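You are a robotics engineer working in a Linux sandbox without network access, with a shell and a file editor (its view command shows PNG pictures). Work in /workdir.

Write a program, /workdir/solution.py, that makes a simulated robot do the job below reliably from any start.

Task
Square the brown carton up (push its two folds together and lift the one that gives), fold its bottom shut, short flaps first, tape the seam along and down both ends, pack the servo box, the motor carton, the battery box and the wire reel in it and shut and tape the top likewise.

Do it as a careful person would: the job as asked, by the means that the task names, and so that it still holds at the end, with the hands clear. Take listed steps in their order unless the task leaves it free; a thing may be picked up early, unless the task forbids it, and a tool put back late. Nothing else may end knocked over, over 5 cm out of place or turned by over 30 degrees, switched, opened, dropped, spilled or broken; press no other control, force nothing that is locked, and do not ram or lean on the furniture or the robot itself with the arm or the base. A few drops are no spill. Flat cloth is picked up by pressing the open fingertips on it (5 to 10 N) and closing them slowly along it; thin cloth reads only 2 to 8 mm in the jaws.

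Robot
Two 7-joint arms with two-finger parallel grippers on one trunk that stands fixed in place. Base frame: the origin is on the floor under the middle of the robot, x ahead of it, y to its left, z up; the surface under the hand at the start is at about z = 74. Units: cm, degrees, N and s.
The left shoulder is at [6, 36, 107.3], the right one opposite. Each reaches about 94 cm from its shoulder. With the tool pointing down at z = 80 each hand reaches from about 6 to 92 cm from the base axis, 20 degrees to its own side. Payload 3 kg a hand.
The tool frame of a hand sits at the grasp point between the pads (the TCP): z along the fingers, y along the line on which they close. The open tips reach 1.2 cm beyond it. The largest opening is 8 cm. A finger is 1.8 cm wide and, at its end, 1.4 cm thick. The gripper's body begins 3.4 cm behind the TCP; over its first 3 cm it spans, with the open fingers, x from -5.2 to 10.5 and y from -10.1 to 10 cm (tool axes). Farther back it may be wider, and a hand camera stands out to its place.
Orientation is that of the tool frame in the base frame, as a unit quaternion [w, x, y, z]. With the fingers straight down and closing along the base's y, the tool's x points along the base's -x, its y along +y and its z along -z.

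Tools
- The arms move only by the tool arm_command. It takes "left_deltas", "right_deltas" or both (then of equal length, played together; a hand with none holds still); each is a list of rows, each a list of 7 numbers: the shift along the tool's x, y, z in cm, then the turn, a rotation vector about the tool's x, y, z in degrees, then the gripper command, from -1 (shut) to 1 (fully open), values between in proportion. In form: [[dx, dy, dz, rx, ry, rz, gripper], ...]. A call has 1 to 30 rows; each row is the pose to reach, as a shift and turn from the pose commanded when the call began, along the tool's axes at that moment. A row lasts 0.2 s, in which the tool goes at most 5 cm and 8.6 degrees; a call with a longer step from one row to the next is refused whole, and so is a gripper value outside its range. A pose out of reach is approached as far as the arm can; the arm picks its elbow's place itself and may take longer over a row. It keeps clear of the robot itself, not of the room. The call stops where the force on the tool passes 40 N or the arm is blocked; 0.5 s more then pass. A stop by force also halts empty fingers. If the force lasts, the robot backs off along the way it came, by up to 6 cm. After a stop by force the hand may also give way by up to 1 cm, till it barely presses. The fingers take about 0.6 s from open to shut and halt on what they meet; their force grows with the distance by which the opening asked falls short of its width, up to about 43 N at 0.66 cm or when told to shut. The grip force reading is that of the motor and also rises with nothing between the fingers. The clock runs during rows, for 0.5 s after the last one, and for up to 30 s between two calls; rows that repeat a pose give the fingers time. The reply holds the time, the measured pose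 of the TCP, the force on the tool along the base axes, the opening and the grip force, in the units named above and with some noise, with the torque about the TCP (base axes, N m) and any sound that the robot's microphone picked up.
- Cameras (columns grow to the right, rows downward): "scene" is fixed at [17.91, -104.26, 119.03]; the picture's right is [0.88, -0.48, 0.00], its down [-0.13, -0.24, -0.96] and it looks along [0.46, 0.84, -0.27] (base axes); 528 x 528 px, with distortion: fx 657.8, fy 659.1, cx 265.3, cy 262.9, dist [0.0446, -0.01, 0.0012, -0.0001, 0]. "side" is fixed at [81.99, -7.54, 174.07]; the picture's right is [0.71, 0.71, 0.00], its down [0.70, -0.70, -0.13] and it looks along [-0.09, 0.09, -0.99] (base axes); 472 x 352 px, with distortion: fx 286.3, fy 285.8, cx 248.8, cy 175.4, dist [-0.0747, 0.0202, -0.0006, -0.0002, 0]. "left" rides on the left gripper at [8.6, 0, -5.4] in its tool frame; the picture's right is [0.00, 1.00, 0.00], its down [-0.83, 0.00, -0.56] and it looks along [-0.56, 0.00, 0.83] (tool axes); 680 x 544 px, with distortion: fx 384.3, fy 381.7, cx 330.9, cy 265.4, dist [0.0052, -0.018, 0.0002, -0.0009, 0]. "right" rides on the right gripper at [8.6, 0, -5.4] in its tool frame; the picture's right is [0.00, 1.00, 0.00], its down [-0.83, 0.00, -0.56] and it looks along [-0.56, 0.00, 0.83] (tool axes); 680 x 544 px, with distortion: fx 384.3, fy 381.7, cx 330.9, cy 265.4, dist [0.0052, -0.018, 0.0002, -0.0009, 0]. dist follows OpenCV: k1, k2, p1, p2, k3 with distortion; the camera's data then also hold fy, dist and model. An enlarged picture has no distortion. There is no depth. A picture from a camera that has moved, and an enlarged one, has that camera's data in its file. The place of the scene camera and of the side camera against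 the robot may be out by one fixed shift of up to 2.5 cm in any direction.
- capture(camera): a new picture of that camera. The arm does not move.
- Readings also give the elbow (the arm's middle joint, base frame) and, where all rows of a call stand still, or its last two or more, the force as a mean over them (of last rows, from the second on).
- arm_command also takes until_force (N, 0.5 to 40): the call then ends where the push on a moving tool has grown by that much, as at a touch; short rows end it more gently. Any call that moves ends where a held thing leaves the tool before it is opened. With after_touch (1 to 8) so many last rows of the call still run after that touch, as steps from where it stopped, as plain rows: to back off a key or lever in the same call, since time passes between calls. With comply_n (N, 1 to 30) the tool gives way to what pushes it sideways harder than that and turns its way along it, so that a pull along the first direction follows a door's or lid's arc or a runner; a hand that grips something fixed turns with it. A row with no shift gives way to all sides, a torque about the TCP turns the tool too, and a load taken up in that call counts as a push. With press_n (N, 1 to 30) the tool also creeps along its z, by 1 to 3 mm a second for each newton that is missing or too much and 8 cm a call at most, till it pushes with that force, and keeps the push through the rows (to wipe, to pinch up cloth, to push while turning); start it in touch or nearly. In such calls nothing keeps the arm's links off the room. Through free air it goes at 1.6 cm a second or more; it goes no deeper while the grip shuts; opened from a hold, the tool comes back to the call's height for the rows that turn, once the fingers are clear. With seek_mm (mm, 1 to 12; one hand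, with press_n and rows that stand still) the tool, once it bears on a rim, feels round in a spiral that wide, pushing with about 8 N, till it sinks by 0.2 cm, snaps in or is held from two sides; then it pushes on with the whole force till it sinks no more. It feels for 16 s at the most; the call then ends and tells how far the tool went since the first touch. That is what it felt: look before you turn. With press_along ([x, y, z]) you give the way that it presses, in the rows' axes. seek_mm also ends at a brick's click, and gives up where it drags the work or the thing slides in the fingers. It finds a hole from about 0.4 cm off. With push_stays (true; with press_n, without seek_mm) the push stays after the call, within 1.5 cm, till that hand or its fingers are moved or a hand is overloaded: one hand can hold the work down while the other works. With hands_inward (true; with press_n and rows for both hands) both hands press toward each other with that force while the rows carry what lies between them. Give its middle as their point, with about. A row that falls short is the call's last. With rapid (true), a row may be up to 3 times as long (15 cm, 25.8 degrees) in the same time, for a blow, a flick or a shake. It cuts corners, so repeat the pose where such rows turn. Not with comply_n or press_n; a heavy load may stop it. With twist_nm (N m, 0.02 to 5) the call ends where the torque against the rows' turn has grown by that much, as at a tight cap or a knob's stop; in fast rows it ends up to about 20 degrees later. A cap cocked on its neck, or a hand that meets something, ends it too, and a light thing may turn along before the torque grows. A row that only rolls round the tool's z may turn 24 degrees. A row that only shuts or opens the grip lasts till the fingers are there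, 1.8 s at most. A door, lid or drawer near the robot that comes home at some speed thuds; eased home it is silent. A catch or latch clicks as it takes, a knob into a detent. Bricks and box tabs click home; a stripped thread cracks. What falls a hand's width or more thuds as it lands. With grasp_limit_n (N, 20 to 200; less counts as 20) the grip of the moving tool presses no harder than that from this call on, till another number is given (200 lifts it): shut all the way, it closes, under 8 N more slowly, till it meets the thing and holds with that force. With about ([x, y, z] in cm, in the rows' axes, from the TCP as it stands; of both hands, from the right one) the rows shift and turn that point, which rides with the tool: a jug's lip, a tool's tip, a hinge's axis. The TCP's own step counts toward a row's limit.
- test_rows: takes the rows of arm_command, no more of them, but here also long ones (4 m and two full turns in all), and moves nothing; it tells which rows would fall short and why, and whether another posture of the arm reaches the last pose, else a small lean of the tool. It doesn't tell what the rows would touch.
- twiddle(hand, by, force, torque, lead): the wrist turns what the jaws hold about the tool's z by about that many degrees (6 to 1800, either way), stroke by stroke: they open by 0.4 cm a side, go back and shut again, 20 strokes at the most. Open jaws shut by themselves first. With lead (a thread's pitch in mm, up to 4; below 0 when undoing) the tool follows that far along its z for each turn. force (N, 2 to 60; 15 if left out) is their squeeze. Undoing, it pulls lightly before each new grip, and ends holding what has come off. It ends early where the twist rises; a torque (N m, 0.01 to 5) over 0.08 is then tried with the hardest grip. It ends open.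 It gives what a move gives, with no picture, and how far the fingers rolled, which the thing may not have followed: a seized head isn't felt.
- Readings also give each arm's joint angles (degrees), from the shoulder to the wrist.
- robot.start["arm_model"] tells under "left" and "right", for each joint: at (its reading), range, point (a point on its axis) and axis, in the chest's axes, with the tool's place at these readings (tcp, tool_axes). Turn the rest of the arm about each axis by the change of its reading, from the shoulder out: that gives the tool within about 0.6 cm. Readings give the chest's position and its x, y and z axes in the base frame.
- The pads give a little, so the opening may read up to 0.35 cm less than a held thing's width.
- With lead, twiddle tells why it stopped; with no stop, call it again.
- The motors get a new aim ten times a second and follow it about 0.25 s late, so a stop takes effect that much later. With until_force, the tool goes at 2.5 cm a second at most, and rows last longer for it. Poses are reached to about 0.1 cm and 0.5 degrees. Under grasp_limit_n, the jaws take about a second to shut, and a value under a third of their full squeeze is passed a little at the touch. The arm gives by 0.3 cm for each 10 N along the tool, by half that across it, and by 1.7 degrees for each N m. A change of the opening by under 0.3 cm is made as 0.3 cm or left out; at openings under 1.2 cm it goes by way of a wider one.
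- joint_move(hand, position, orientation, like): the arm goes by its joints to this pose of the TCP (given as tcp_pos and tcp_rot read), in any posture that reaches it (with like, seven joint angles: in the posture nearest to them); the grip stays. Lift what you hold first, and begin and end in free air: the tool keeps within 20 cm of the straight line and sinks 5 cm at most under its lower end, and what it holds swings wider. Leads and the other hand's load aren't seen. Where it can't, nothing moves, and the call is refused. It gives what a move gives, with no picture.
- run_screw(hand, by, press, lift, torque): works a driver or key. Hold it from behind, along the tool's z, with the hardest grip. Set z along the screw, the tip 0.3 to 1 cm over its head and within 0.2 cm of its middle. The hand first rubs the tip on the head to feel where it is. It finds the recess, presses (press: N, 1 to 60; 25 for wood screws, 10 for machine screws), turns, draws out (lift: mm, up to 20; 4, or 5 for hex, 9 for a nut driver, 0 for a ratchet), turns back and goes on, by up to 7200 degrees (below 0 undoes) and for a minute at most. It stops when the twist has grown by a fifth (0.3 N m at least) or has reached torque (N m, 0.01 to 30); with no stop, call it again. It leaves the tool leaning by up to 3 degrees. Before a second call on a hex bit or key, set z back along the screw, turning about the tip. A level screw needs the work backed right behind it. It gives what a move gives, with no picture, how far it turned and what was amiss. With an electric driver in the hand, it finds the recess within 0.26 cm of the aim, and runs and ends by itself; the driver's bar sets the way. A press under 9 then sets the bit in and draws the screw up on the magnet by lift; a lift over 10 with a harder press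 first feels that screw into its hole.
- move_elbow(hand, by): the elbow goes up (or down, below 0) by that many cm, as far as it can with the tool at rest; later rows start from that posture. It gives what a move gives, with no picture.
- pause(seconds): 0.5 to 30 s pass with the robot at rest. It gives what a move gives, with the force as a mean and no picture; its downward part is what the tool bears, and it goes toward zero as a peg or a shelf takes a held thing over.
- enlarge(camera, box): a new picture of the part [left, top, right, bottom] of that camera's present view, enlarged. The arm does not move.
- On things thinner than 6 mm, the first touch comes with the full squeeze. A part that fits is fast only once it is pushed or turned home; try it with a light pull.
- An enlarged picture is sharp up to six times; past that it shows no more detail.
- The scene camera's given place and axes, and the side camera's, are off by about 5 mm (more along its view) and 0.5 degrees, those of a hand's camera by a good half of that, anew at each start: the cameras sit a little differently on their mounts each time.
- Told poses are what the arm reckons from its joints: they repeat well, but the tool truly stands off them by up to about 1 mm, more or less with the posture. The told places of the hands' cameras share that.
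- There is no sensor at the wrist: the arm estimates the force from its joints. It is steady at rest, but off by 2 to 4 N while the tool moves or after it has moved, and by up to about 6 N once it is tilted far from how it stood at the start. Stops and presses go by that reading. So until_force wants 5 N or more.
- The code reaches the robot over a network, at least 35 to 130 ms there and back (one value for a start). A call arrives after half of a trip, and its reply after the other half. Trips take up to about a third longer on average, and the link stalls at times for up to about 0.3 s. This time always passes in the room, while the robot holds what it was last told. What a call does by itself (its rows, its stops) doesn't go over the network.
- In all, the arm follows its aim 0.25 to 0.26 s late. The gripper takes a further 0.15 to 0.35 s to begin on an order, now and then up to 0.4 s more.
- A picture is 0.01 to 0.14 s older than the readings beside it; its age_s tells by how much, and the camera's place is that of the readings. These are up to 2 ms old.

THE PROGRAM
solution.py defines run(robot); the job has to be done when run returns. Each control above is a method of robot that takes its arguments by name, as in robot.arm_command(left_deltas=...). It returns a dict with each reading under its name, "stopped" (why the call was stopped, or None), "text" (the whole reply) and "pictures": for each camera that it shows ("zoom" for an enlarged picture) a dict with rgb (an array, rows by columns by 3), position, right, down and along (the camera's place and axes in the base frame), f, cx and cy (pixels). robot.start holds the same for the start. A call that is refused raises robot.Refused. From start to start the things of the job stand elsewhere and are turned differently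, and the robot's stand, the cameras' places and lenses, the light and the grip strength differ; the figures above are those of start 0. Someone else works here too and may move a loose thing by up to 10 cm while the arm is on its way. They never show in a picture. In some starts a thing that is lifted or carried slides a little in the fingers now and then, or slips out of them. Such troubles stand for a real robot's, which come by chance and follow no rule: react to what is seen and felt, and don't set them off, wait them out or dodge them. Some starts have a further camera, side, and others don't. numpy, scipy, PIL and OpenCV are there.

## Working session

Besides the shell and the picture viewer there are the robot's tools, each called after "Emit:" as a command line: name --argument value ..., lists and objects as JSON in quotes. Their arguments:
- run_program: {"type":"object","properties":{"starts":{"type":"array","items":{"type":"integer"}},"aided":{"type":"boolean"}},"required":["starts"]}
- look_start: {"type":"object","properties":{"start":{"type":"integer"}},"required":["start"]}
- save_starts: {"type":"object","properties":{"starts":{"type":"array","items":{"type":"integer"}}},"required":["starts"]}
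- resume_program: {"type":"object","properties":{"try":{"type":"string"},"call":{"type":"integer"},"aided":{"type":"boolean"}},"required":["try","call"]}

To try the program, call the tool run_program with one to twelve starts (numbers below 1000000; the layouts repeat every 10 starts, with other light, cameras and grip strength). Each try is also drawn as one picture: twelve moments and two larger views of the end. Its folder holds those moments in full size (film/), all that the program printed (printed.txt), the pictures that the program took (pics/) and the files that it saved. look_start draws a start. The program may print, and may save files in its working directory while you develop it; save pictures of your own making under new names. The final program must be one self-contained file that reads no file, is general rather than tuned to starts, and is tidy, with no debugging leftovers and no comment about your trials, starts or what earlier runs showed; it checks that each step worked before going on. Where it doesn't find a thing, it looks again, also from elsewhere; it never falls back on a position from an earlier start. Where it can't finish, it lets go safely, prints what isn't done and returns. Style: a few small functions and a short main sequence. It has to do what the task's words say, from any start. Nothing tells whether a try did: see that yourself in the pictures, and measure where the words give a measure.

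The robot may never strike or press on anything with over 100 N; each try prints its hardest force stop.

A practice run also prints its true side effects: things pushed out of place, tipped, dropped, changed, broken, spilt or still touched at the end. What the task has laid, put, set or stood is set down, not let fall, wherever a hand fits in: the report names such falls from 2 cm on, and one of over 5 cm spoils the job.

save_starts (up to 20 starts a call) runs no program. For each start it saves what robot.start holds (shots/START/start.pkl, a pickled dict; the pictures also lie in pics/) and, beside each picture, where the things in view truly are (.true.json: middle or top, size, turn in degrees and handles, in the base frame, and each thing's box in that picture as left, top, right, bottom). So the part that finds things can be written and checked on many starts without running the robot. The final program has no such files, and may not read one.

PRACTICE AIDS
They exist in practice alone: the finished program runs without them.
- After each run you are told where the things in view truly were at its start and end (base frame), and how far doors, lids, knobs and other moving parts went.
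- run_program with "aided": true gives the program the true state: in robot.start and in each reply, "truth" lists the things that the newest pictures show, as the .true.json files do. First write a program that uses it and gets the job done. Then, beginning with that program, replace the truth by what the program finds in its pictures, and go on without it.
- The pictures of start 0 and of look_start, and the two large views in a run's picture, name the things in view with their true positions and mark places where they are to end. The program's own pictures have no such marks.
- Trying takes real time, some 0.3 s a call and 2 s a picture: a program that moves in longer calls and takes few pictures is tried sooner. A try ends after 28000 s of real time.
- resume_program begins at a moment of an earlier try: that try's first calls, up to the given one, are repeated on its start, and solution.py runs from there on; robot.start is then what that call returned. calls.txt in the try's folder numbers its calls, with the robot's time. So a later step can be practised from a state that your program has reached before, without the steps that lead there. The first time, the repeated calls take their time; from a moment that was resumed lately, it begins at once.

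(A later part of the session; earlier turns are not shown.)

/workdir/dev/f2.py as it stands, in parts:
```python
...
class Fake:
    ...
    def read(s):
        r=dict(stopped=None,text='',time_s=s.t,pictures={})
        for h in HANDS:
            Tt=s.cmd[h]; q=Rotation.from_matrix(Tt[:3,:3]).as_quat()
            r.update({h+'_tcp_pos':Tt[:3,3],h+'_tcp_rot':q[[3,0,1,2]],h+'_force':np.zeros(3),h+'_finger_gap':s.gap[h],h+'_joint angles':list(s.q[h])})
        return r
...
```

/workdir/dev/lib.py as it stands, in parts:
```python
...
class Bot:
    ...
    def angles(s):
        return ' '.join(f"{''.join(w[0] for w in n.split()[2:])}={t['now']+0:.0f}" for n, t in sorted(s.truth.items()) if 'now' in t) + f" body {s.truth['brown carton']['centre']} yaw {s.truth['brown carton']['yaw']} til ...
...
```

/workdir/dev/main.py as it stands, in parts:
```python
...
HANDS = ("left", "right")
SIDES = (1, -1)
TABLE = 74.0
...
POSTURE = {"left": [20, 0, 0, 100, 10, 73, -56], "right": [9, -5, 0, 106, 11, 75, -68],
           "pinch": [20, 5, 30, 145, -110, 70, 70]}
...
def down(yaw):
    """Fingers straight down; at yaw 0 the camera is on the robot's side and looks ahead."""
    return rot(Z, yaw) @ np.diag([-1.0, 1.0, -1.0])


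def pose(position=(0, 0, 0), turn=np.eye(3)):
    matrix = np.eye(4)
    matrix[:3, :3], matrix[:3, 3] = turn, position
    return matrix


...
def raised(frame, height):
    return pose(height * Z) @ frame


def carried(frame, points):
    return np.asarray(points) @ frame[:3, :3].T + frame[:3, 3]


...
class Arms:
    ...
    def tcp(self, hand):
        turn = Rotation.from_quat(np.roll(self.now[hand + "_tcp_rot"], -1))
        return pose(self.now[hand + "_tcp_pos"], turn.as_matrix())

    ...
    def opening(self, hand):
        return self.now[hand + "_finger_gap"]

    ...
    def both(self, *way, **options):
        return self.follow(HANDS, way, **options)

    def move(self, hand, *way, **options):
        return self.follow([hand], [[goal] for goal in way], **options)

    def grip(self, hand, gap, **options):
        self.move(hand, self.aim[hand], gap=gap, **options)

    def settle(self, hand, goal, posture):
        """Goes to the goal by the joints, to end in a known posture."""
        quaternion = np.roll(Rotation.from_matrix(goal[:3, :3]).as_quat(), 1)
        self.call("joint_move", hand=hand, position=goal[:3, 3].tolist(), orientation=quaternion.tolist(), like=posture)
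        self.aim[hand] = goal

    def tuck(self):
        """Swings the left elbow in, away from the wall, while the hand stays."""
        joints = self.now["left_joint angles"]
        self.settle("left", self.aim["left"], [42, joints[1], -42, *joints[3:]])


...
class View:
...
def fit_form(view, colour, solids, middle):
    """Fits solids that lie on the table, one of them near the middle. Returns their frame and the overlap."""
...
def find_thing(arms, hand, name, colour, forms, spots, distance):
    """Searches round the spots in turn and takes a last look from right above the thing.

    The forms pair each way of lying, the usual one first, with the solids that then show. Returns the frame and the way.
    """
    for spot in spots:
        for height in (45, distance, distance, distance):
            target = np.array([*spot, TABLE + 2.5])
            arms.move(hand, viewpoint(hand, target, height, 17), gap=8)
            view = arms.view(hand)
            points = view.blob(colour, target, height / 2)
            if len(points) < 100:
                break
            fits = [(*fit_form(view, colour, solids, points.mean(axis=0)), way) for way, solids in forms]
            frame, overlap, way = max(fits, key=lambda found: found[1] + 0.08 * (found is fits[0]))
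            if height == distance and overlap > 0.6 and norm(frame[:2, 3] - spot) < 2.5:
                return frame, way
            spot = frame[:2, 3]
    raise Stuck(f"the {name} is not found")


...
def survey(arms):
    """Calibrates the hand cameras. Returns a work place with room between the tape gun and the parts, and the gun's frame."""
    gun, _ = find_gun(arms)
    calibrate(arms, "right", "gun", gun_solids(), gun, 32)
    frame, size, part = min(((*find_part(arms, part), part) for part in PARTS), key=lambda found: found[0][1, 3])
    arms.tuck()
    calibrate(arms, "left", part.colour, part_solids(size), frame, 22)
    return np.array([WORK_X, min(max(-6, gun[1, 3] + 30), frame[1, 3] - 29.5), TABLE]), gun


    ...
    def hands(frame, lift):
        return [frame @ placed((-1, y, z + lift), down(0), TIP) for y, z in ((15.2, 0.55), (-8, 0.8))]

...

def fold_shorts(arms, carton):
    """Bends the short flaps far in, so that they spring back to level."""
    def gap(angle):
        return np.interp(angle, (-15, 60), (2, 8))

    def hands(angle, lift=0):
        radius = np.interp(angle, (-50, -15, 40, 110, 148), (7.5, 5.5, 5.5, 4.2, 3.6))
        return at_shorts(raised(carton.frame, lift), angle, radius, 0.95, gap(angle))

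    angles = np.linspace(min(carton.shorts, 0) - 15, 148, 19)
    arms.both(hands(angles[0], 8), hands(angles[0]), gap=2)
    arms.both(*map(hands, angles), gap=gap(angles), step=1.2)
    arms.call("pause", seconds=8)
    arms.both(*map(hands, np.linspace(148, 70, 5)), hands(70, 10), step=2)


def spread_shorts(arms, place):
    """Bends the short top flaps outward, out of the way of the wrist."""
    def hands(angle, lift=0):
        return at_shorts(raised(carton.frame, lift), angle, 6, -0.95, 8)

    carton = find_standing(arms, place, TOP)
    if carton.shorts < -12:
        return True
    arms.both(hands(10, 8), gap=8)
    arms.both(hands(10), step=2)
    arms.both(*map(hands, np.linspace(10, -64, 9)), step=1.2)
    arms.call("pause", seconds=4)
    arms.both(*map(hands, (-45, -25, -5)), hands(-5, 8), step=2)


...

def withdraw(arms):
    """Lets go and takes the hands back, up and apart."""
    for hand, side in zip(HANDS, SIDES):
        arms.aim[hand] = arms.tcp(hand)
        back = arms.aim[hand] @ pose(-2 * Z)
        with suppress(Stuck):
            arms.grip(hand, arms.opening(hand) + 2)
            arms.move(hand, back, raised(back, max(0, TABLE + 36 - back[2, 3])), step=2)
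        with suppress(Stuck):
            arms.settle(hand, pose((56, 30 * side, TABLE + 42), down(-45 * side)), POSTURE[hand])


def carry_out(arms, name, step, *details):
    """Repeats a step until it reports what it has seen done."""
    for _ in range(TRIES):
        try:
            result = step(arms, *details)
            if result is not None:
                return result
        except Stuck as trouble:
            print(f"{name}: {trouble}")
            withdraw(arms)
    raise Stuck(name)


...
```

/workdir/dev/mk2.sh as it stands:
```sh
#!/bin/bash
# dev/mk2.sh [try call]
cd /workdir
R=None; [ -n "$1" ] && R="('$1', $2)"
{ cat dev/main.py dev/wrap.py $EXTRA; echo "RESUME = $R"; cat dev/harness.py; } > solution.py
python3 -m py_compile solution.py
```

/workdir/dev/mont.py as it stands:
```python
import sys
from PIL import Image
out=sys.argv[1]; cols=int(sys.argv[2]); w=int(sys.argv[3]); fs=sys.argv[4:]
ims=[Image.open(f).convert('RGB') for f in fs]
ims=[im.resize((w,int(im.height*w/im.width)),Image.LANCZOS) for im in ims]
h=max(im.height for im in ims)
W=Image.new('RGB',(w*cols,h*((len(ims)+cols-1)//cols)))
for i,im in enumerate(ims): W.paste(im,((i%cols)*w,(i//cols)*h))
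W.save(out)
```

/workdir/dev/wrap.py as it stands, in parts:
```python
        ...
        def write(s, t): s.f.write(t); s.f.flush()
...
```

```bash
cd /workdir && grep -l "meet the other" runs/*/detail.txt runs/*/printed.txt 2>/dev/null; grep -h "meet the" runs/*/detail.txt | cut -c1-330 | head -20; cat tmp/fam.py; cat dev/harness.py
```

```text
runs/045_start33/detail.txt
runs/045_start34/detail.txt
runs/045_start35/detail.txt
runs/047_start40/detail.txt
runs/050_start60/detail.txt
runs/054_start60/detail.txt
runs/020_start7/printed.txt
tape the bottom: the roller does not meet the end wall
  #306 t534 tape:689  r[ 29.1  -5.8 105.5] F[ 1  0 -2] g2.18 TEXT: ["right hand out of reach, approached as far as the arm can: row 5 (row 5: the arm would meet the robot's body; short by 0.9 cm and 0.0 degrees)"]
  #311 t544 withdraw:766  r[ 29.2  -5.8 105.4] F[ 0  1 -2] g4.25 TEXT: ["right hand out of reach, approached as far as the arm can: row 1 (row 1: the arm would meet the robot's body; short by 2.0 cm and 0.0 degrees)"]
  #388 t669 withdraw:800  l[ 54.2   1.1 102.8] F[-1  0  0] g8.0 TEXT: ['left hand out of reach, approached as far as the arm can: row 5 (row 5: the arm would meet the other arm; short by 1.3 cm and 0.0 degrees)']
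  #389 t699 withdraw:800  l[ 53.4   2.3 103.7] F[-2  0 -1] g8.0 TEXT: ['left hand out of reach, approached as far as the arm can: row 5 (row 5: the arm would meet the other arm; short by 0.5 cm and 0.0 degrees)']
  #353 t561 withdraw:800  l[54.9 -1.1 95.7] F[ 0  0 -1] g7.96 TEXT: ['left hand out of reach, approached as far as the arm can: row 6 (row 6: the arm would meet the other arm; short by 0.5 cm and 0.0 degrees)']
  #367 t584 withdraw:800  l[55.7 -1.6 96.1] F[-1  1 -1] g7.96 TEXT: ['left hand out of reach, approached as far as the arm can: row 7 (row 7: the arm would meet the other arm; short by 0.7 cm and 0.0 degrees)']
  #383 t615 withdraw:800  l[ 56.8  -2.  102.7] F[-1  1  0] g7.96 TEXT: ['left hand out of reach, approached as far as the arm can: row 5 (row 5: the arm would meet the other arm; short by 1.5 cm and 0.0 degrees)']
  #206 t356 spread_shorts:562  l[53.4 -9.5 99.8] F[1 1 0] g5.0 r[ 76.2 -19.2  98.3] F[0 0 1] g5.0 TEXT: ['left hand out of reach, approached as far as the arm can: row 8 (row 8: the arm would meet the other arm; short by 2.0 cm and 3.0 degrees)']
  #207 t359 spread_shorts:563  l[53.2 -9.9 95.1] F[1 0 1] g5.0 r[ 76.2 -19.2  93.2] F[ 0  0 -1] g5.0 TEXT: ['left hand out of reach, approached as far as the arm can: row 3 (row 3: the arm would meet the other arm; short by 1.1 cm and 0.0 degrees)']
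  #209 t362 withdraw:802  l[ 53.2 -10.   97.2] F[1 0 0] g7.0 TEXT: ['left hand out of reach, approached as far as the arm can: row 3 (row 3: the arm would meet the other arm; short by 1.8 cm and 0.0 degrees)']
  #220 t380 spread_shorts:562  l[53.4 -9.5 99.7] F[0 0 1] g5.0 r[ 76.2 -19.2  98.2] F[0 1 0] g5.0 TEXT: ['left hand out of reach, approached as far as the arm can: row 8 (row 8: the arm would meet the other arm; short by 1.9 cm and 3.0 degrees)']
  #221 t382 spread_shorts:563  l[ 53.2 -10.   95. ] F[0 0 0] g5.0 r[ 76.1 -19.2  93.3] F[ 1  0 -1] g5.0 TEXT: ['left hand out of reach, approached as far as the arm can: row 3 (row 3: the arm would meet the other arm; short by 1.1 cm and 0.0 degrees)']
  #223 t385 withdraw:802  l[53.2 -9.9 97.2] F[1 0 1] g7.0 TEXT: ['left hand out of reach, approached as far as the arm can: row 2 (row 2: the arm would meet the other arm; short by 1.7 cm and 0.0 degrees)']
  #234 t400 spread_shorts:562  l[53.4 -9.6 99.8] F[2 2 1] g5.0 r[ 76.2 -19.2  98.2] F[1 0 1] g5.0 TEXT: ['left hand out of reach, approached as far as the arm can: row 8 (row 8: the arm would meet the other arm; short by 1.9 cm and 3.0 degrees)']
  #213 t354 find_thing:389  r[ 76.3 -10.7 110.9] F[-1  0 -1] g8.0 TEXT: ['right hand out of reach, approached as far as the arm can: row 6 (row 6: the arm would meet the other arm; short by 3.5 cm and 3.0 degrees)']
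  #250 t397 find_thing:389  r[ 76.3 -10.6 110.9] F[-1 -1  0] g8.0 TEXT: ['right hand out of reach, approached as far as the arm can: row 6 (row 6: the arm would meet the other arm; short by 3.5 cm and 3.0 degrees)']
  #287 t440 find_thing:389  r[ 76.3 -10.6 110.9] F[-1  0  0] g8.0 TEXT: ['right hand out of reach, approached as far as the arm can: row 6 (row 6: the arm would meet the other arm; short by 3.5 cm and 3.0 degrees)']
  #96 t154 fold_shorts:589  l[51.1 -9.8 97.1] F[-5  2  1] g5.44 r[ 76.  -18.6  97.1] F[ 6 -2  0] g5.52 TEXT: ['left hand out of reach, approached as far as the arm can: row 6 (row 6: the arm would meet the other arm; short by 0.6 cm and 0.0 degrees)']
  #98 t156 withdraw:904  l[51.1 -9.8 97.7] F[-5  2  0] g7.36 TEXT: ['left hand out of reach, approached as far as the arm can: row 1 (row 1: the arm would meet the other arm; short by 0.5 cm and 0.0 degrees)']
import sys; sys.path.insert(0,'dev')
import kin, numpy as np
exec(open('dev/main.py').read())
np.set_printoptions(precision=0,suppress=True,linewidth=200)
def grip(t):
    global on_handle
    on_handle=lambda gun: gun@pose(HANDLE,down(0)@rot(Y,-t))
def sweep(G,q):
    out=[]
    for sg in (1,-1):
        qq=np.array(q,float); Np=None
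        for i in range(40):
            qq,e,pts=kin.ik('right',G,qq,40)
            if e<.2: out.append((pts[3][2],qq.copy(),pts[3]))
            T,p,ax=kin.fk('right',qq); N=np.linalg.svd(kin.jac(T,p,ax))[2][-1]
            N=N*(np.sign(N@Np) if Np is not None else sg); Np=N
            qq=qq+8*N
    return sorted(out,key=lambda o:o[2][1])
L=kin.LIM.copy(); print(L.T); kin.LIM[4]=(-200,200)
for y in (-1.4,):
  for H in (ON_FLAPS,TOP):
    fr=pose((64.5,y,74+H),rot(Z,70))
    for t in (0,17):
        grip(t); G=with_roller(fr,14.2,-1.6,62); print('y',y,'H',H,'tilt',t,G[:3,3])
        o=sweep(G,[19,-10,30,146,160,38,-38])
        for z,q,e in o[::max(1,len(o)//10)]: print('   ',q,'elbow',e)

class Recorder:
    def __init__(s, robot, old):
        s._r = robot; s._old = old; s._log = [old[0] if old else ('start', {}, robot.start)]
        s.start = s._log[0][2]; s.Refused = robot.Refused; s._out = sys.stdout
        if len(old) > 1: sys.stdout = open('replayed.txt', 'w')
    def __getattr__(s, name):
        def f(**kw):
            i = len(s._log)
            if i < len(s._old):
                n, k, r = s._old[i]
                assert n == name, ('replay differs', i, n, name)
                if name == 'arm_command':
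                    for key in ('left_deltas', 'right_deltas'):
                        if (key in k) != (key in kw) or key in k and np.abs(np.array(k[key][-1])-kw[key][-1]).max() > .3: print('replay rows differ at', i, file=s._out)
                if i == len(s._old)-1: sys.stdout = s._out
            else:
                try: r = getattr(s._r, name)(**kw)
                except s.Refused as e: r = ('refused', str(e))
            s._log.append((name, kw, r))
            if isinstance(r, tuple): raise s.Refused(r[1])
            return r
        return f
_run = run
def run(robot):
    old = pickle.load(open(f'../{RESUME[0]}/log.pkl', 'rb'))[:RESUME[1]+1] if RESUME else []
    rec = Recorder(robot, old)
    try: _run(rec)
    finally:
        sys.stdout = rec._out
        pickle.dump(rec._log, open('log.pkl', 'wb'))
```

```bash
cd /workdir && grep -n -E "fit(5[4-9]|6[0-9]) |find_thing|FOUND|MOVED" runs/054_start69/detail.txt | sed -n 38,75p | cut -c1-170; python3 dev/mont.py tmp/m.jpg 4 400 runs/054_start69/fit0{58,59,60,61,62,63,64,65}.jpg
```

```text
188:  fit69 gun [ 77.06 -63.28 -79.52] overlap 0.718 (0.1s)
189:  #150 t241 find_thing:388  r[ 80.6 -58.2 100.7] F[1 2 1] g7.99
194:  #152 t244 find_thing:388  r[ 66.9 -51.7 113.7] F[1 2 1] g7.99
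199:  #154 t246 find_thing:388  r[ 75.7 -39.  100.7] F[0 0 1] g7.99
204:  #156 t248 find_thing:388  r[ 80.6 -58.1 100.8] F[0 1 1] g7.99
209:  #158 t251 find_thing:388  r[ 75.8 -39.1 100.7] F[0 0 2] g7.99
214:  #160 t254 find_thing:388  r[ 68.9 -18.6 113.7] F[0 1 2] g7.99
219:  #162 t257 find_thing:388  r[ 75.7 -39.3 100.8] F[0 1 2] g7.99
224:  #164 t259 find_thing:388  r[ 80.5 -58.1 100.8] F[0 2 1] g7.99
229:  #166 t261 find_thing:388  r[ 75.7 -38.9 100.8] F[1 1 2] g7.99
234:  #168 t263 find_thing:388  r[ 79.2 -19.9 113.2] F[ 1 -1  1] g7.99
247:  #182 t277 find_thing:388  r[ 72.8 -34.5 113.8] F[0 1 2] g7.99
252:  #184 t280 find_thing:388  r[ 80.3 -58.4 100.7] F[0 1 0] g7.99
257:  #186 t283 find_thing:388  r[ 75.7 -38.9 100.8] F[1 0 0] g7.99
262:  #188 t285 find_thing:388  r[ 80.4 -58.  100.8] F[0 1 1] g7.99
267:  #190 t287 find_thing:388  r[ 66.8 -51.5 113.8] F[1 1 1] g7.99
272:  #192 t290 find_thing:388  r[ 75.7 -39.  100.7] F[2 0 0] g7.99
277:  #194 t293 find_thing:388  r[ 80.5 -58.  100.8] F[2 1 1] g7.99
282:  #196 t296 find_thing:388  r[ 75.8 -39.  100.7] F[1 2 1] g7.99
287:  #198 t298 find_thing:388  r[ 68.9 -18.7 113.7] F[0 1 0] g7.99
292:  #200 t302 find_thing:388  r[ 75.6 -39.2 100.8] F[1 0 0] g7.99
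297:  #202 t304 find_thing:388  r[ 80.5 -58.1 100.8] F[0 0 1] g7.99
302:  #204 t307 find_thing:388  r[ 75.7 -39.  100.7] F[1 1 1] g7.99
307:  #206 t310 find_thing:388  r[ 79.3 -20.1 113.2] F[1 1 2] g7.99
320:  #220 t326 find_thing:388  r[ 72.9 -34.7 113.8] F[0 1 2] g7.99
325:  #222 t329 find_thing:388  r[ 80.4 -58.4 100.7] F[1 1 0] g7.99
330:  #224 t331 find_thing:388  r[ 75.7 -38.9 100.8] F[0 0 2] g7.99
335:  #226 t334 find_thing:388  r[ 80.6 -58.  100.8] F[1 0 2] g7.99
340:  #228 t337 find_thing:388  r[ 67.  -51.6 113.7] F[0 0 2] g7.99
345:  #230 t340 find_thing:388  r[ 75.7 -39.2 100.8] F[1 1 2] g7.99
350:  #232 t343 find_thing:388  r[ 80.6 -57.9 100.8] F[0 1 2] g7.99
355:  #234 t345 find_thing:388  r[ 75.8 -39.  100.8] F[0 0 1] g7.99
360:  #236 t348 find_thing:388  r[ 68.9 -18.6 113.7] F[0 0 1] g7.99
365:  #238 t351 find_thing:388  r[ 75.6 -39.3 100.8] F[1 2 2] g7.99
370:  #240 t353 find_thing:388  r[ 80.5 -58.  100.8] F[0 1 2] g7.99
375:  #242 t356 find_thing:388  r[ 75.8 -39.  100.8] F[2 2 0] g7.99
380:  #244 t359 find_thing:388  r[ 79.3 -20.1 113.1] F[1 1 1] g7.99
```

View /workdir/tmp/m.jpg

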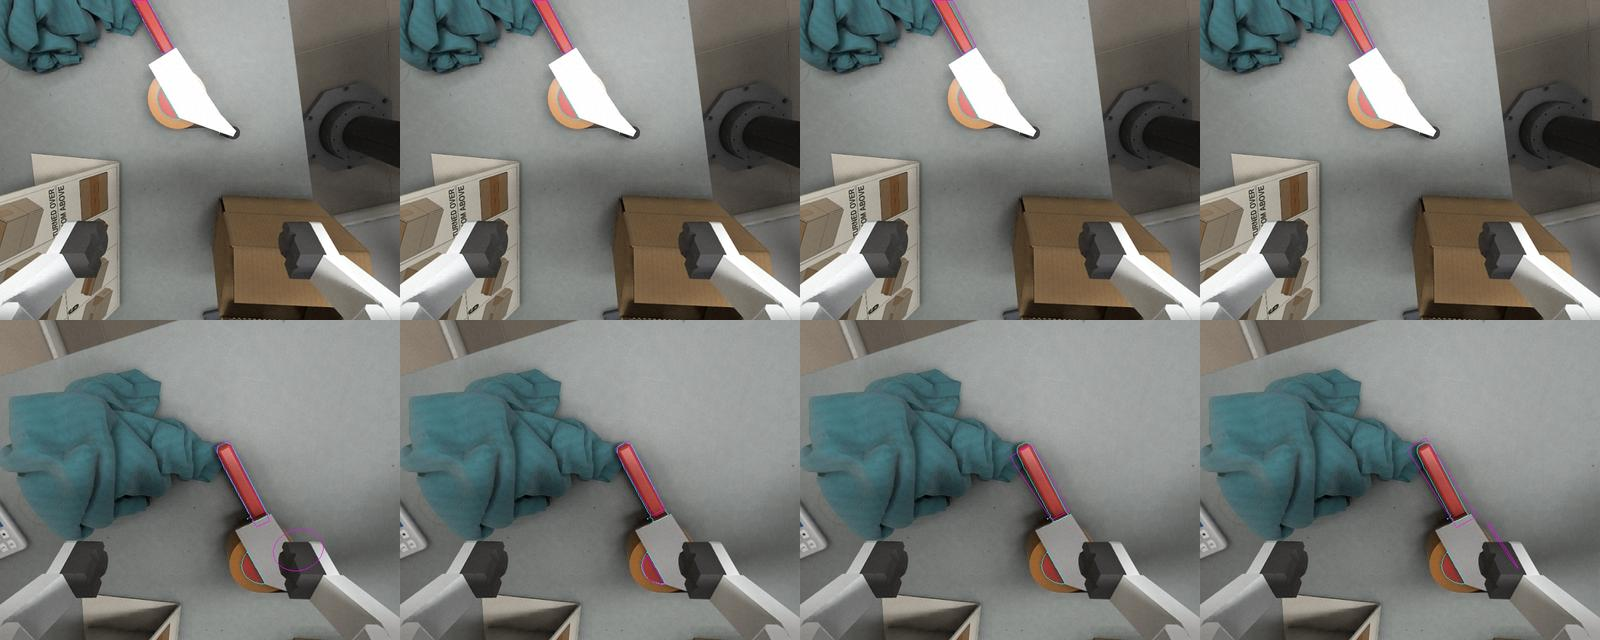

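```bash
cd /workdir && python3 - <<'EOF'
import re
s=open('dev/main.py').read()
def rep(a,b,n=1):
    global s
    assert s.count(a)==n,(a,s.count(a)); s=s.replace(a,b)
rep('''    def tuck(self):
        """Swings the left elbow in, away from the wall, while the hand stays."""
        joints = self.now["left_joint angles"]
        self.settle("left", self.aim["left"], [42, joints[1], -42, *joints[3:]])
''','''    def swing(self, hand):
        """Swings the elbow to the right while the hand stays: the left one off the wall, the right one off the left arm."""
        joints, angle = self.now[hand + "_joint angles"], 42 if hand == "left" else -15
        self.settle(hand, self.aim[hand], [angle, joints[1], -angle, *joints[3:]])
''')
s=s.replace('arms.tuck()','arms.swing("left")')
rep('''            fits = [(*fit_form(view, colour, solids, points.mean(axis=0)), way) for way, solids in forms]
            frame, overlap, way = max(fits, key=lambda found: found[1] + 0.08 * (found is fits[0]))
            if height == distance and overlap > 0.6 and norm(frame[:2, 3] - spot) < 2.5:
                return frame, way
            spot = frame[:2, 3]
''','''            fits = [(*fit_form(view, colour, solids, points.mean(axis=0)), way, solids) for way, solids in forms]
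            frame, overlap, way, solids = max(fits, key=lambda found: found[1] + 0.08 * (found is fits[0]))
            spot = np.mean([carried(frame, solid).mean(axis=0) for solid in solids], axis=0)[:2]
            if height == distance and overlap > 0.6 and norm(spot - target[:2]) < 2.5:
                return frame, way
''')
rep('''def fold_shorts(arms, carton):''','''def over_shorts(arms, left, right, gap):
    """Brings the hands over the short flaps, where the left wrist stands beside the right forearm."""
    arms.move("right", right, gap=gap)
    arms.swing("right")
    arms.move("left", left, gap=gap)


def fold_shorts(arms, carton):''')
rep('''    arms.both(hands(angles[0], 8), hands(angles[0]), gap=2)
''','''    over_shorts(arms, *hands(angles[0], 8), 2)
    arms.both(hands(angles[0]))
''')
rep('''    arms.both(hands(10, 8), gap=8)
''','''    over_shorts(arms, *hands(10, 8), 8)
''')
a=s.index('def withdraw(arms):'); b=s.index('def carry_out')
s=s[:a]+'''def lift_clear(arms, hand):
    """Lets go and takes a hand back and up. Tells whether it got there."""
    arms.aim[hand] = arms.tcp(hand)
    back = arms.aim[hand] @ pose(-2 * Z)
    with suppress(Stuck):
        arms.grip(hand, arms.opening(hand) + 2)
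        arms.move(hand, back, raised(back, max(0, TABLE + 36 - back[2, 3])), step=2)
        return True
    return False


def withdraw(arms):
    """Takes the hands up and apart; one that is hemmed in waits for the other."""
    for clear, hand, side in sorted(((lift_clear(arms, hand), hand, side) for hand, side in zip(HANDS, SIDES)), reverse=True):
        if not clear:
            lift_clear(arms, hand)
        with suppress(Stuck):
            arms.settle(hand, pose((56, 30 * side, TABLE + 42), down(-45 * side)), POSTURE[hand])


'''+s[b:]
open('dev/main.py','w').write(s)
EOF
sed -i "s/'tuck'/'swing'/" dev/f2.py dev/wrap.py
for L in 0 8 4; do AM=8 python3 dev/f2.py $L 2 | grep -E "LAYOUT|shorts|settle right" | grep -v "^    settle right.*\] \[ *[0-9]" | cut -c1-220; done
```

```text
LAYOUT 0 place [ 64.5 -14.8  74. ]
    over_shorts:580 r[ 78.8 -20.  104.8] q[ 13.  40.  -1.  64.   1.  77. -58.]
    over_shorts:582 arms 7.2 ('wrist2', 'fore4'); l[ 50.2  -9.6 104.8] q[ 35.  16.  12. 101.  -4.  63. -62.]
    fold_shorts:596 arms 7.3 ('wrist3', 'fore4'); l[50.2 -9.6 96.8] q[ 35.  21.  12. 106.  -5.  53. -61.] r[ 78.8 -20.   96.8] q[  2.  43.  16.  71. -12.  67. -52.]
    fold_shorts:597 arms 3.7 ('body', 'body'); l[ 52.1 -10.3  88.5] q[ 38.  29.   8. 110. -13.  35. -55.] r[ 76.9 -19.3  88.5] q[  1.  50.  17.  71.  -9.  67. -53.]
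    fold_shorts:599 arms 3.7 ('body', 'body'); l[ 53.6 -10.8 103.7] q[ 36.  19.  11. 100.  -8.  54. -60.] r[ 75.4 -18.8 103.7] q[  1.  39.  19.  67.  -7.  82. -53.]
    over_shorts:580 r[ 77.6 -19.6  98.2] q[ 14.  39.  -1.  75.   1.  66. -57.]
    over_shorts:582 arms 6.3 ('wrist3', 'fore5'); l[ 51.4 -10.   98.2] q[ 35.  22.  12. 102.  -5.  56. -61.]
    spread_shorts:611 arms 6.4 ('wrist3', 'fore5'); l[ 51.4 -10.   90.2] q[ 36.  29.  11. 105.  -7.  47. -60.] r[ 77.6 -19.6  90.2] q[  2.  45.  15.  79. -13.  58. -51.]
    spread_shorts:612 arms 6.5 ('wrist4', 'fore4'); l[44.9 -7.7 87.9] q[ 37.  22.  12. 120.  -7.  39. -57.] r[ 84.1 -21.9  87.9] q[  3.  61.  14.  53. -13.  66. -55.]
    spread_shorts:614 arms 7.6 ('wrist3', 'fore4'); l[50.  -9.5 98.5] q[ 35.  20.  12. 105.  -5.  55. -61.] r[ 79.  -20.1  98.5] q[  2.  43.  16.  69. -11.  69. -52.]
    over_shorts:580 r[ 81.8 -21.1  97. ] q[ 13.  49.  -2.  58.   2.  72. -60.]
    over_shorts:582 l[47.2 -8.5 97. ] q[ 35.  17.  13. 113.  -5.  51. -60.]
    fold_shorts:596 l[47.2 -8.5 89. ] q[ 36.  24.  12. 115.  -7.  42. -58.] r[ 81.8 -21.1  89. ] q[  3.  55.  13.  62. -12.  64. -54.]
    fold_shorts:597 arms 3.7 ('body', 'body'); l[ 52.1 -10.3  81.2] q[ 39.  37.   6. 109. -15.  28. -54.] r[ 76.9 -19.3  81.2] q[  2.  56.  15.  71.  -9.  61. -54.]
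    fold_shorts:599 arms 3.7 ('body', 'body'); l[ 53.6 -10.8  96.3] q[ 37.  24.   9. 105. -10.  45. -58.] r[ 75.4 -18.8  96.3] q[  1.  41.  17.  74.  -7.  73. -53.]
LAYOUT 8 place [64.5 -9.6 74. ]
    over_shorts:580 r[ 78.8 -14.8 104.8] q[ 16.  44.   1.  57.  -0.  79. -54.]
    over_shorts:582 l[ 50.2  -4.4 104.8] q[ 32.  10.  11. 109.  -2.  61. -66.]
    fold_shorts:596 l[50.2 -4.4 96.8] q[ 32.  15.  11. 114.  -4.  50. -65.] r[ 78.8 -14.8  96.8] q[  5.  46.  17.  66. -13.  70. -48.]
    fold_shorts:597 arms 3.7 ('body', 'body'); l[52.1 -5.1 88.5] q[ 35.  24.   7. 118. -11.  31. -59.] r[ 76.9 -14.1  88.5] q[  5.  53.  18.  66. -10.  69. -49.]
    fold_shorts:599 arms 3.6 ('body', 'body'); l[ 53.6  -5.6 103.7] q[ 33.  13.  10. 109.  -7.  51. -64.] r[ 75.4 -13.6 103.7] q[  5.  43.  20.  61.  -8.  84. -48.]
    over_shorts:580 r[ 77.6 -14.4  98.2] q[ 16.  42.   1.  70.  -1.  68. -53.]
    over_shorts:582 arms 6.7 ('body', 'body'); l[51.4 -4.8 98.2] q[ 32.  16.  10. 111.  -4.  53. -66.]
    spread_shorts:611 arms 7.6 ('body', 'body'); l[51.4 -4.8 90.2] q[ 33.  23.  10. 114.  -5.  43. -64.] r[ 77.6 -14.4  90.2] q[  5.  48.  17.  73. -14.  61. -46.]
    spread_shorts:612 arms 7.6 ('body', 'body'); l[44.9 -2.5 87.9] q[ 34.  17.  11. 128.  -5.  35. -62.] r[ 84.  -16.8  87.9] q[  6.  61.  15.  54. -15.  62. -51.]
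    spread_shorts:614 l[50.  -4.3 98.5] q[ 32.  14.  11. 114.  -3.  52. -65.] r[ 79.  -14.9  98.5] q[  6.  46.  17.  63. -13.  72. -48.]
    over_shorts:580 r[ 81.8 -15.9  97. ] q[ 15.  52.  -1.  55.   0.  72. -55.]
    over_shorts:582 l[47.2 -3.3 97. ] q[ 33.  11.  11. 121.  -3.  49. -64.]
    fold_shorts:596 l[47.2 -3.3 89. ] q[ 33.  19.  10. 123.  -5.  39. -63.] r[ 81.8 -15.9  89. ] q[  7.  58.  14.  56. -13.  67. -50.]
    fold_shorts:597 arms 3.7 ('body', 'body'); l[52.1 -5.1 81.2] q[ 37.  32.   5. 117. -13.  24. -57.] r[ 76.9 -14.1  81.2] q[  6.  59.  16.  65. -10.  63. -50.]
    fold_shorts:599 arms 3.7 ('body', 'body'); l[53.6 -5.6 96.3] q[ 34.  18.   8. 113.  -8.  42. -63.] r[ 75.4 -13.6  96.3] q[  5.  45.  18.  68.  -8.  75. -49.]
LAYOUT 4 place [64.5 -1.4 74. ]
    over_shorts:580 r[ 78.7  -6.6 104.8] q[ 20.  46.   3.  55.  -3.  74. -47.]
    over_shorts:582 l[ 50.2   3.8 104.8] q[ 28.   1.   8. 121.  -0.  58. -74.]
    fold_shorts:596 l[50.2  3.8 96.8] q[ 28.   7.   8. 126.  -1.  47. -73.] r[78.8 -6.6 96.8] q[ 12.  53.  19.  54. -16.  73. -42.]
    fold_shorts:597 arms 3.7 ('body', 'body'); l[52.1  3.1 88.5] q[ 30.  17.   6. 129.  -8.  26. -68.] r[76.9 -5.9 88.5] q[ 11.  60.  20.  54. -13.  72. -43.]
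    fold_shorts:599 arms 3.6 ('body', 'body'); l[ 53.6   2.6 103.7] q[ 28.   4.   7. 121.  -4.  47. -72.] r[ 75.3  -5.4 103.7] q[ 10.  48.  22.  55. -11.  82. -42.]
    over_shorts:580 r[77.6 -6.2 98.2] q[ 21.  50.   3.  56.  -3.  74. -46.]
    over_shorts:582 arms 6.7 ('body', 'body'); l[51.4  3.4 98.2] q[ 28.   8.   8. 122.  -1.  50. -73.]
    spread_shorts:611 arms 7.6 ('body', 'body'); l[51.4  3.4 90.2] q[ 28.  16.   7. 125.  -3.  39. -72.] r[77.6 -6.2 90.2] q[ 12.  55.  19.  60. -17.  67. -41.]
    spread_shorts:612 arms 7.6 ('body', 'body'); l[44.9  5.7 87.9] q[ 29.  10.   8. 139.  -3.  31. -70.] r[83.9 -8.6 87.9] q[ 10.  63.  17.  53. -18.  55. -44.]
    spread_shorts:614 l[50.   3.9 98.5] q[ 28.   5.   8. 125.  -1.  49. -73.] r[79.  -6.7 98.5] q[ 12.  52.  19.  54. -16.  73. -42.]
    over_shorts:580 r[81.7 -7.8 97. ] q[ 19.  53.   2.  54.  -2.  65. -49.]
    over_shorts:582 l[47.2  4.9 97. ] q[ 28.   2.   9. 132.  -1.  46. -73.]
    fold_shorts:596 l[47.2  4.9 89. ] q[ 29.  11.   8. 134.  -3.  34. -71.] r[81.7 -7.7 89. ] q[ 12.  60.  16.  54. -16.  61. -44.]
    fold_shorts:597 arms 3.7 ('body', 'body'); l[52.1  3.1 81.2] q[ 32.  27.   3. 128. -11.  18. -65.] r[76.9 -5.9 81.2] q[ 12.  66.  18.  54. -12.  67. -44.]
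    fold_shorts:599 arms 3.7 ('body', 'body'); l[53.6  2.6 96.3] q[ 29.  10.   7. 125.  -5.  38. -71.] r[75.4 -5.4 96.4] q[ 12.  53.  20.  55. -10.  79. -43.]
```

```bash
cd /workdir && sed -i 's/42 if hand == "left" else -15/42 if hand == "left" else -42/' dev/main.py && for L in 0 4; do AM=10 python3 dev/f2.py $L 2 | grep -E "LAYOUT|shorts:(582|597|612)" | cut -c1-220; done; for L in 0 1 2 3 4 5 6 7 8 9; do python3 dev/f2.py $L | grep -E "LAYOUT|LIMIT|MISS|J6|wall|board|ELBOW" | cut -c1-160; done
```

```text
LAYOUT 0 place [ 64.5 -14.8  74. ]
    over_shorts:582 arms 9.0 ('wrist2', 'fore4'); l[ 50.2  -9.6 104.8] q[ 35.  16.  12. 101.  -4.  63. -62.]
    fold_shorts:597 arms 3.7 ('body', 'body'); l[ 52.1 -10.3  88.5] q[ 38.  29.   8. 110. -13.  35. -55.] r[ 76.9 -19.3  88.5] q[-10.  54.  35.  71. -25.  70. -46.]
    over_shorts:582 arms 6.7 ('body', 'body'); l[ 51.4 -10.   98.2] q[ 35.  22.  12. 102.  -5.  56. -61.]
    spread_shorts:612 arms 7.6 ('body', 'body'); l[44.9 -7.7 87.9] q[ 37.  22.  12. 120.  -7.  39. -57.] r[ 84.1 -21.9  87.9] q[ -5.  64.  30.  53. -28.  68. -50.]
    over_shorts:582 l[47.2 -8.5 97. ] q[ 35.  17.  13. 113.  -5.  51. -60.]
    fold_shorts:597 arms 3.7 ('body', 'body'); l[ 52.1 -10.3  81.2] q[ 39.  37.   6. 109. -15.  28. -54.] r[ 76.9 -19.3  81.2] q[ -8.  60.  31.  70. -25.  64. -47.]
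LAYOUT 4 place [64.5 -1.4 74. ]
    over_shorts:582 arms 8.5 ('body', 'body'); l[ 50.2   3.8 104.8] q[ 28.   1.   8. 121.  -0.  58. -74.]
    fold_shorts:597 arms 3.7 ('body', 'body'); l[52.1  3.1 88.5] q[ 30.  17.   6. 129.  -8.  26. -68.] r[76.9 -5.9 88.5] q[  3.  64.  37.  54. -28.  75. -38.]
    over_shorts:582 arms 6.7 ('body', 'body'); l[51.4  3.4 98.2] q[ 28.   8.   8. 122.  -1.  50. -73.]
    spread_shorts:612 arms 7.6 ('body', 'body'); l[44.9  5.7 87.9] q[ 29.  10.   8. 139.  -3.  31. -70.] r[83.9 -8.6 87.9] q[  3.  66.  33.  52. -35.  58. -39.]
    over_shorts:582 l[47.2  4.9 97. ] q[ 28.   2.   9. 132.  -1.  46. -73.]
    fold_shorts:597 arms 3.7 ('body', 'body'); l[52.1  3.1 81.2] q[ 32.  27.   3. 128. -11.  18. -65.] r[76.9 -5.9 81.2] q[  5.  69.  33.  53. -27.  69. -39.]
LAYOUT 0 place [ 64.5 -14.8  74. ]
LAYOUT 1 place [64.5 -6.  74. ]
LAYOUT 2 place [64.5 -6.  74. ]
LAYOUT 3 place [64.5 -2.5 74. ]
LAYOUT 4 place [64.5 -1.4 74. ]
    find_part:445 l wall 2.1 63;
LAYOUT 5 place [64.5 -4.  74. ]
    take_part:865 l wall 0.8 32;
    take_part:867 l wall 0.8 32;
    take_part:868 l wall 0.8 32;
    pack:894 l wall 0.8 32;
    find_part:445 l wall 2.1 63;
    take_part:865 l wall -3.8 63;
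    take_part:867 l wall -3.8 63;
    take_part:868 l wall -3.8 63;
    pack:894 l wall -3.8 63;
LAYOUT 6 place [64.5 -6.  74. ]
LAYOUT 7 place [64.5 -6.  74. ]
    take_part:865 l wall 0.3 21;
    take_part:867 l wall 0.3 21;
    take_part:868 l wall 0.3 21;
    pack:894 l wall 0.3 21;
LAYOUT 8 place [64.5 -9.6 74. ]
LAYOUT 9 place [64.5 -6.  74. ]
```

```bash
cd /workdir && python3 - <<'EOF'
import json,glob,numpy as np
for S in range(10):
    T={}
    for f in glob.glob(f'shots/{S}/pics/*.true.json')+glob.glob(f'shots/{S+10}/pics/*.true.json'):
        d=json.load(open(f)); T.update({t['name']:t for t in (d if isinstance(d,list) else d['things'])})
    print(S,[(n.split()[0],np.round(t['centre'][:2]).astype(int).tolist(),round(t['yaw'])) for n,t in T.items() if not ('brown carton ' in n)])
EOF
python3 dev/mont.py tmp/m.jpg 5 320 $(for i in 0 1 2 3 4 5 6 7 8 9; do ls shots/$i/pics/*left.png; done)
```

```text
0 [('brown', [76, -5], -91), ('servo', [79, 15], -175), ('motor', [70, 15], -93), ('battery', [78, 25], 176), ('wire', [69, 25], -179), ('red', [77, -41], -14), ('spares', [74, 20], -179)]
1 [('brown', [71, 4], -91), ('servo', [79, 34], -99), ('motor', [76, 25], -17), ('battery', [68, 36], -108), ('wire', [66, 28], -103), ('red', [71, -36], 4), ('spares', [72, 31], -103)]
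2 [('brown', [74, 1], -103), ('servo', [72, 25], 99), ('motor', [72, 34], -179), ('battery', [83, 26], 90), ('wire', [82, 35], 95), ('red', [75, -38], 7), ('spares', [77, 30], 95)]
3 [('brown', [67, 2], -81), ('servo', [74, 27], -174), ('motor', [66, 27], -92), ('battery', [74, 38], 177), ('wire', [65, 38], -178), ('spares', [70, 32], -178), ('red', [73, -32], 2)]
4 [('brown', [68, 5], -69), ('servo', [78, 28], 176), ('motor', [70, 30], -102), ('battery', [80, 39], 167), ('wire', [71, 40], 172), ('spares', [75, 34], 172), ('red', [74, -27], 3)]
5 [('brown', [74, 2], -104), ('servo', [69, 35], 128), ('motor', [64, 43], -150), ('battery', [78, 41], 119), ('wire', [73, 49], 124), ('spares', [71, 42], 124), ('red', [72, -34], 0)]
6 [('brown', [73, 0], -110), ('servo', [76, 37], -9), ('motor', [84, 34], 73), ('battery', [74, 26], -18), ('wire', [82, 24], -13), ('red', [84, -39], -17)]
7 [('brown', [71, 0], -90), ('servo', [67, 37], 76), ('motor', [70, 45], 158), ('battery', [77, 33], 67), ('wire', [80, 42], 72), ('spares', [74, 39], 72)]
8 [('brown', [73, -1], -100), ('servo', [84, 20], -179), ('motor', [75, 21], -97), ('battery', [84, 31], 172), ('wire', [75, 31], 177), ('red', [78, -37], -11), ('spares', [79, 26], 177)]
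9 [('brown', [69, -10], -73), ('servo', [79, 24], -174), ('motor', [70, 24], -92), ('battery', [78, 35], 177), ('wire', [70, 35], -178), ('spares', [74, 29], -178)]
```

View /workdir/tmp/m.jpg

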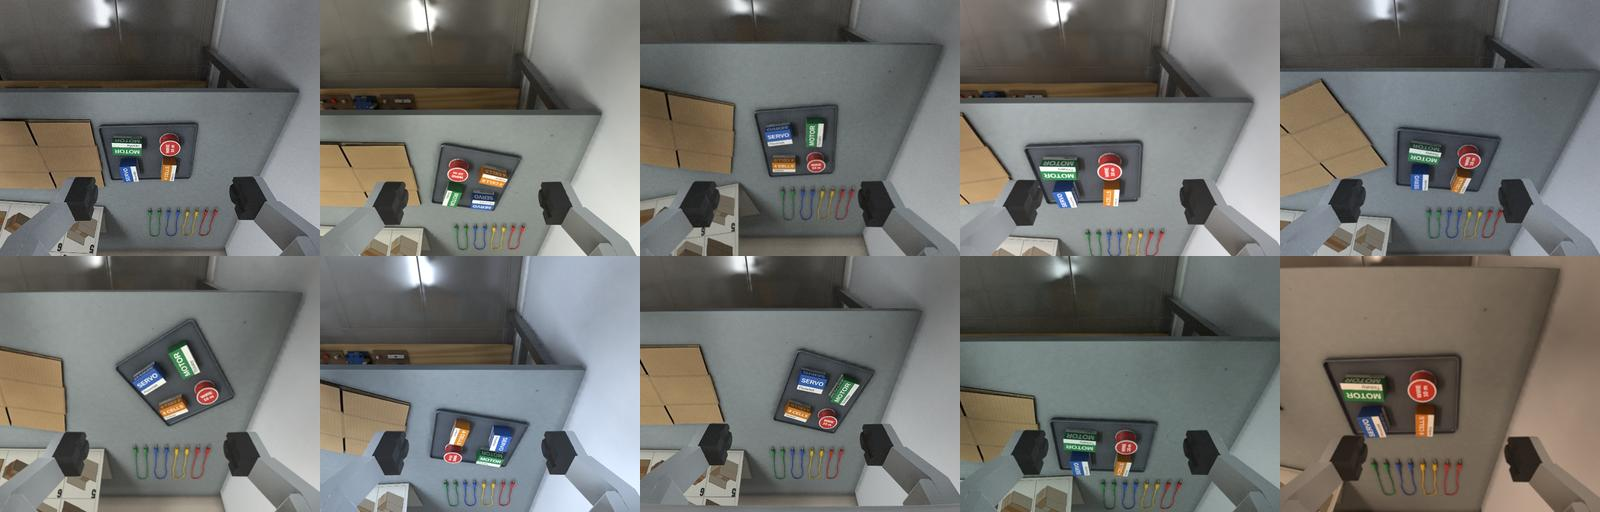

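```bash
cd /workdir && cp dev/main.py dev/main055.py && dev/mk2.sh
```

```text
(no output)
```

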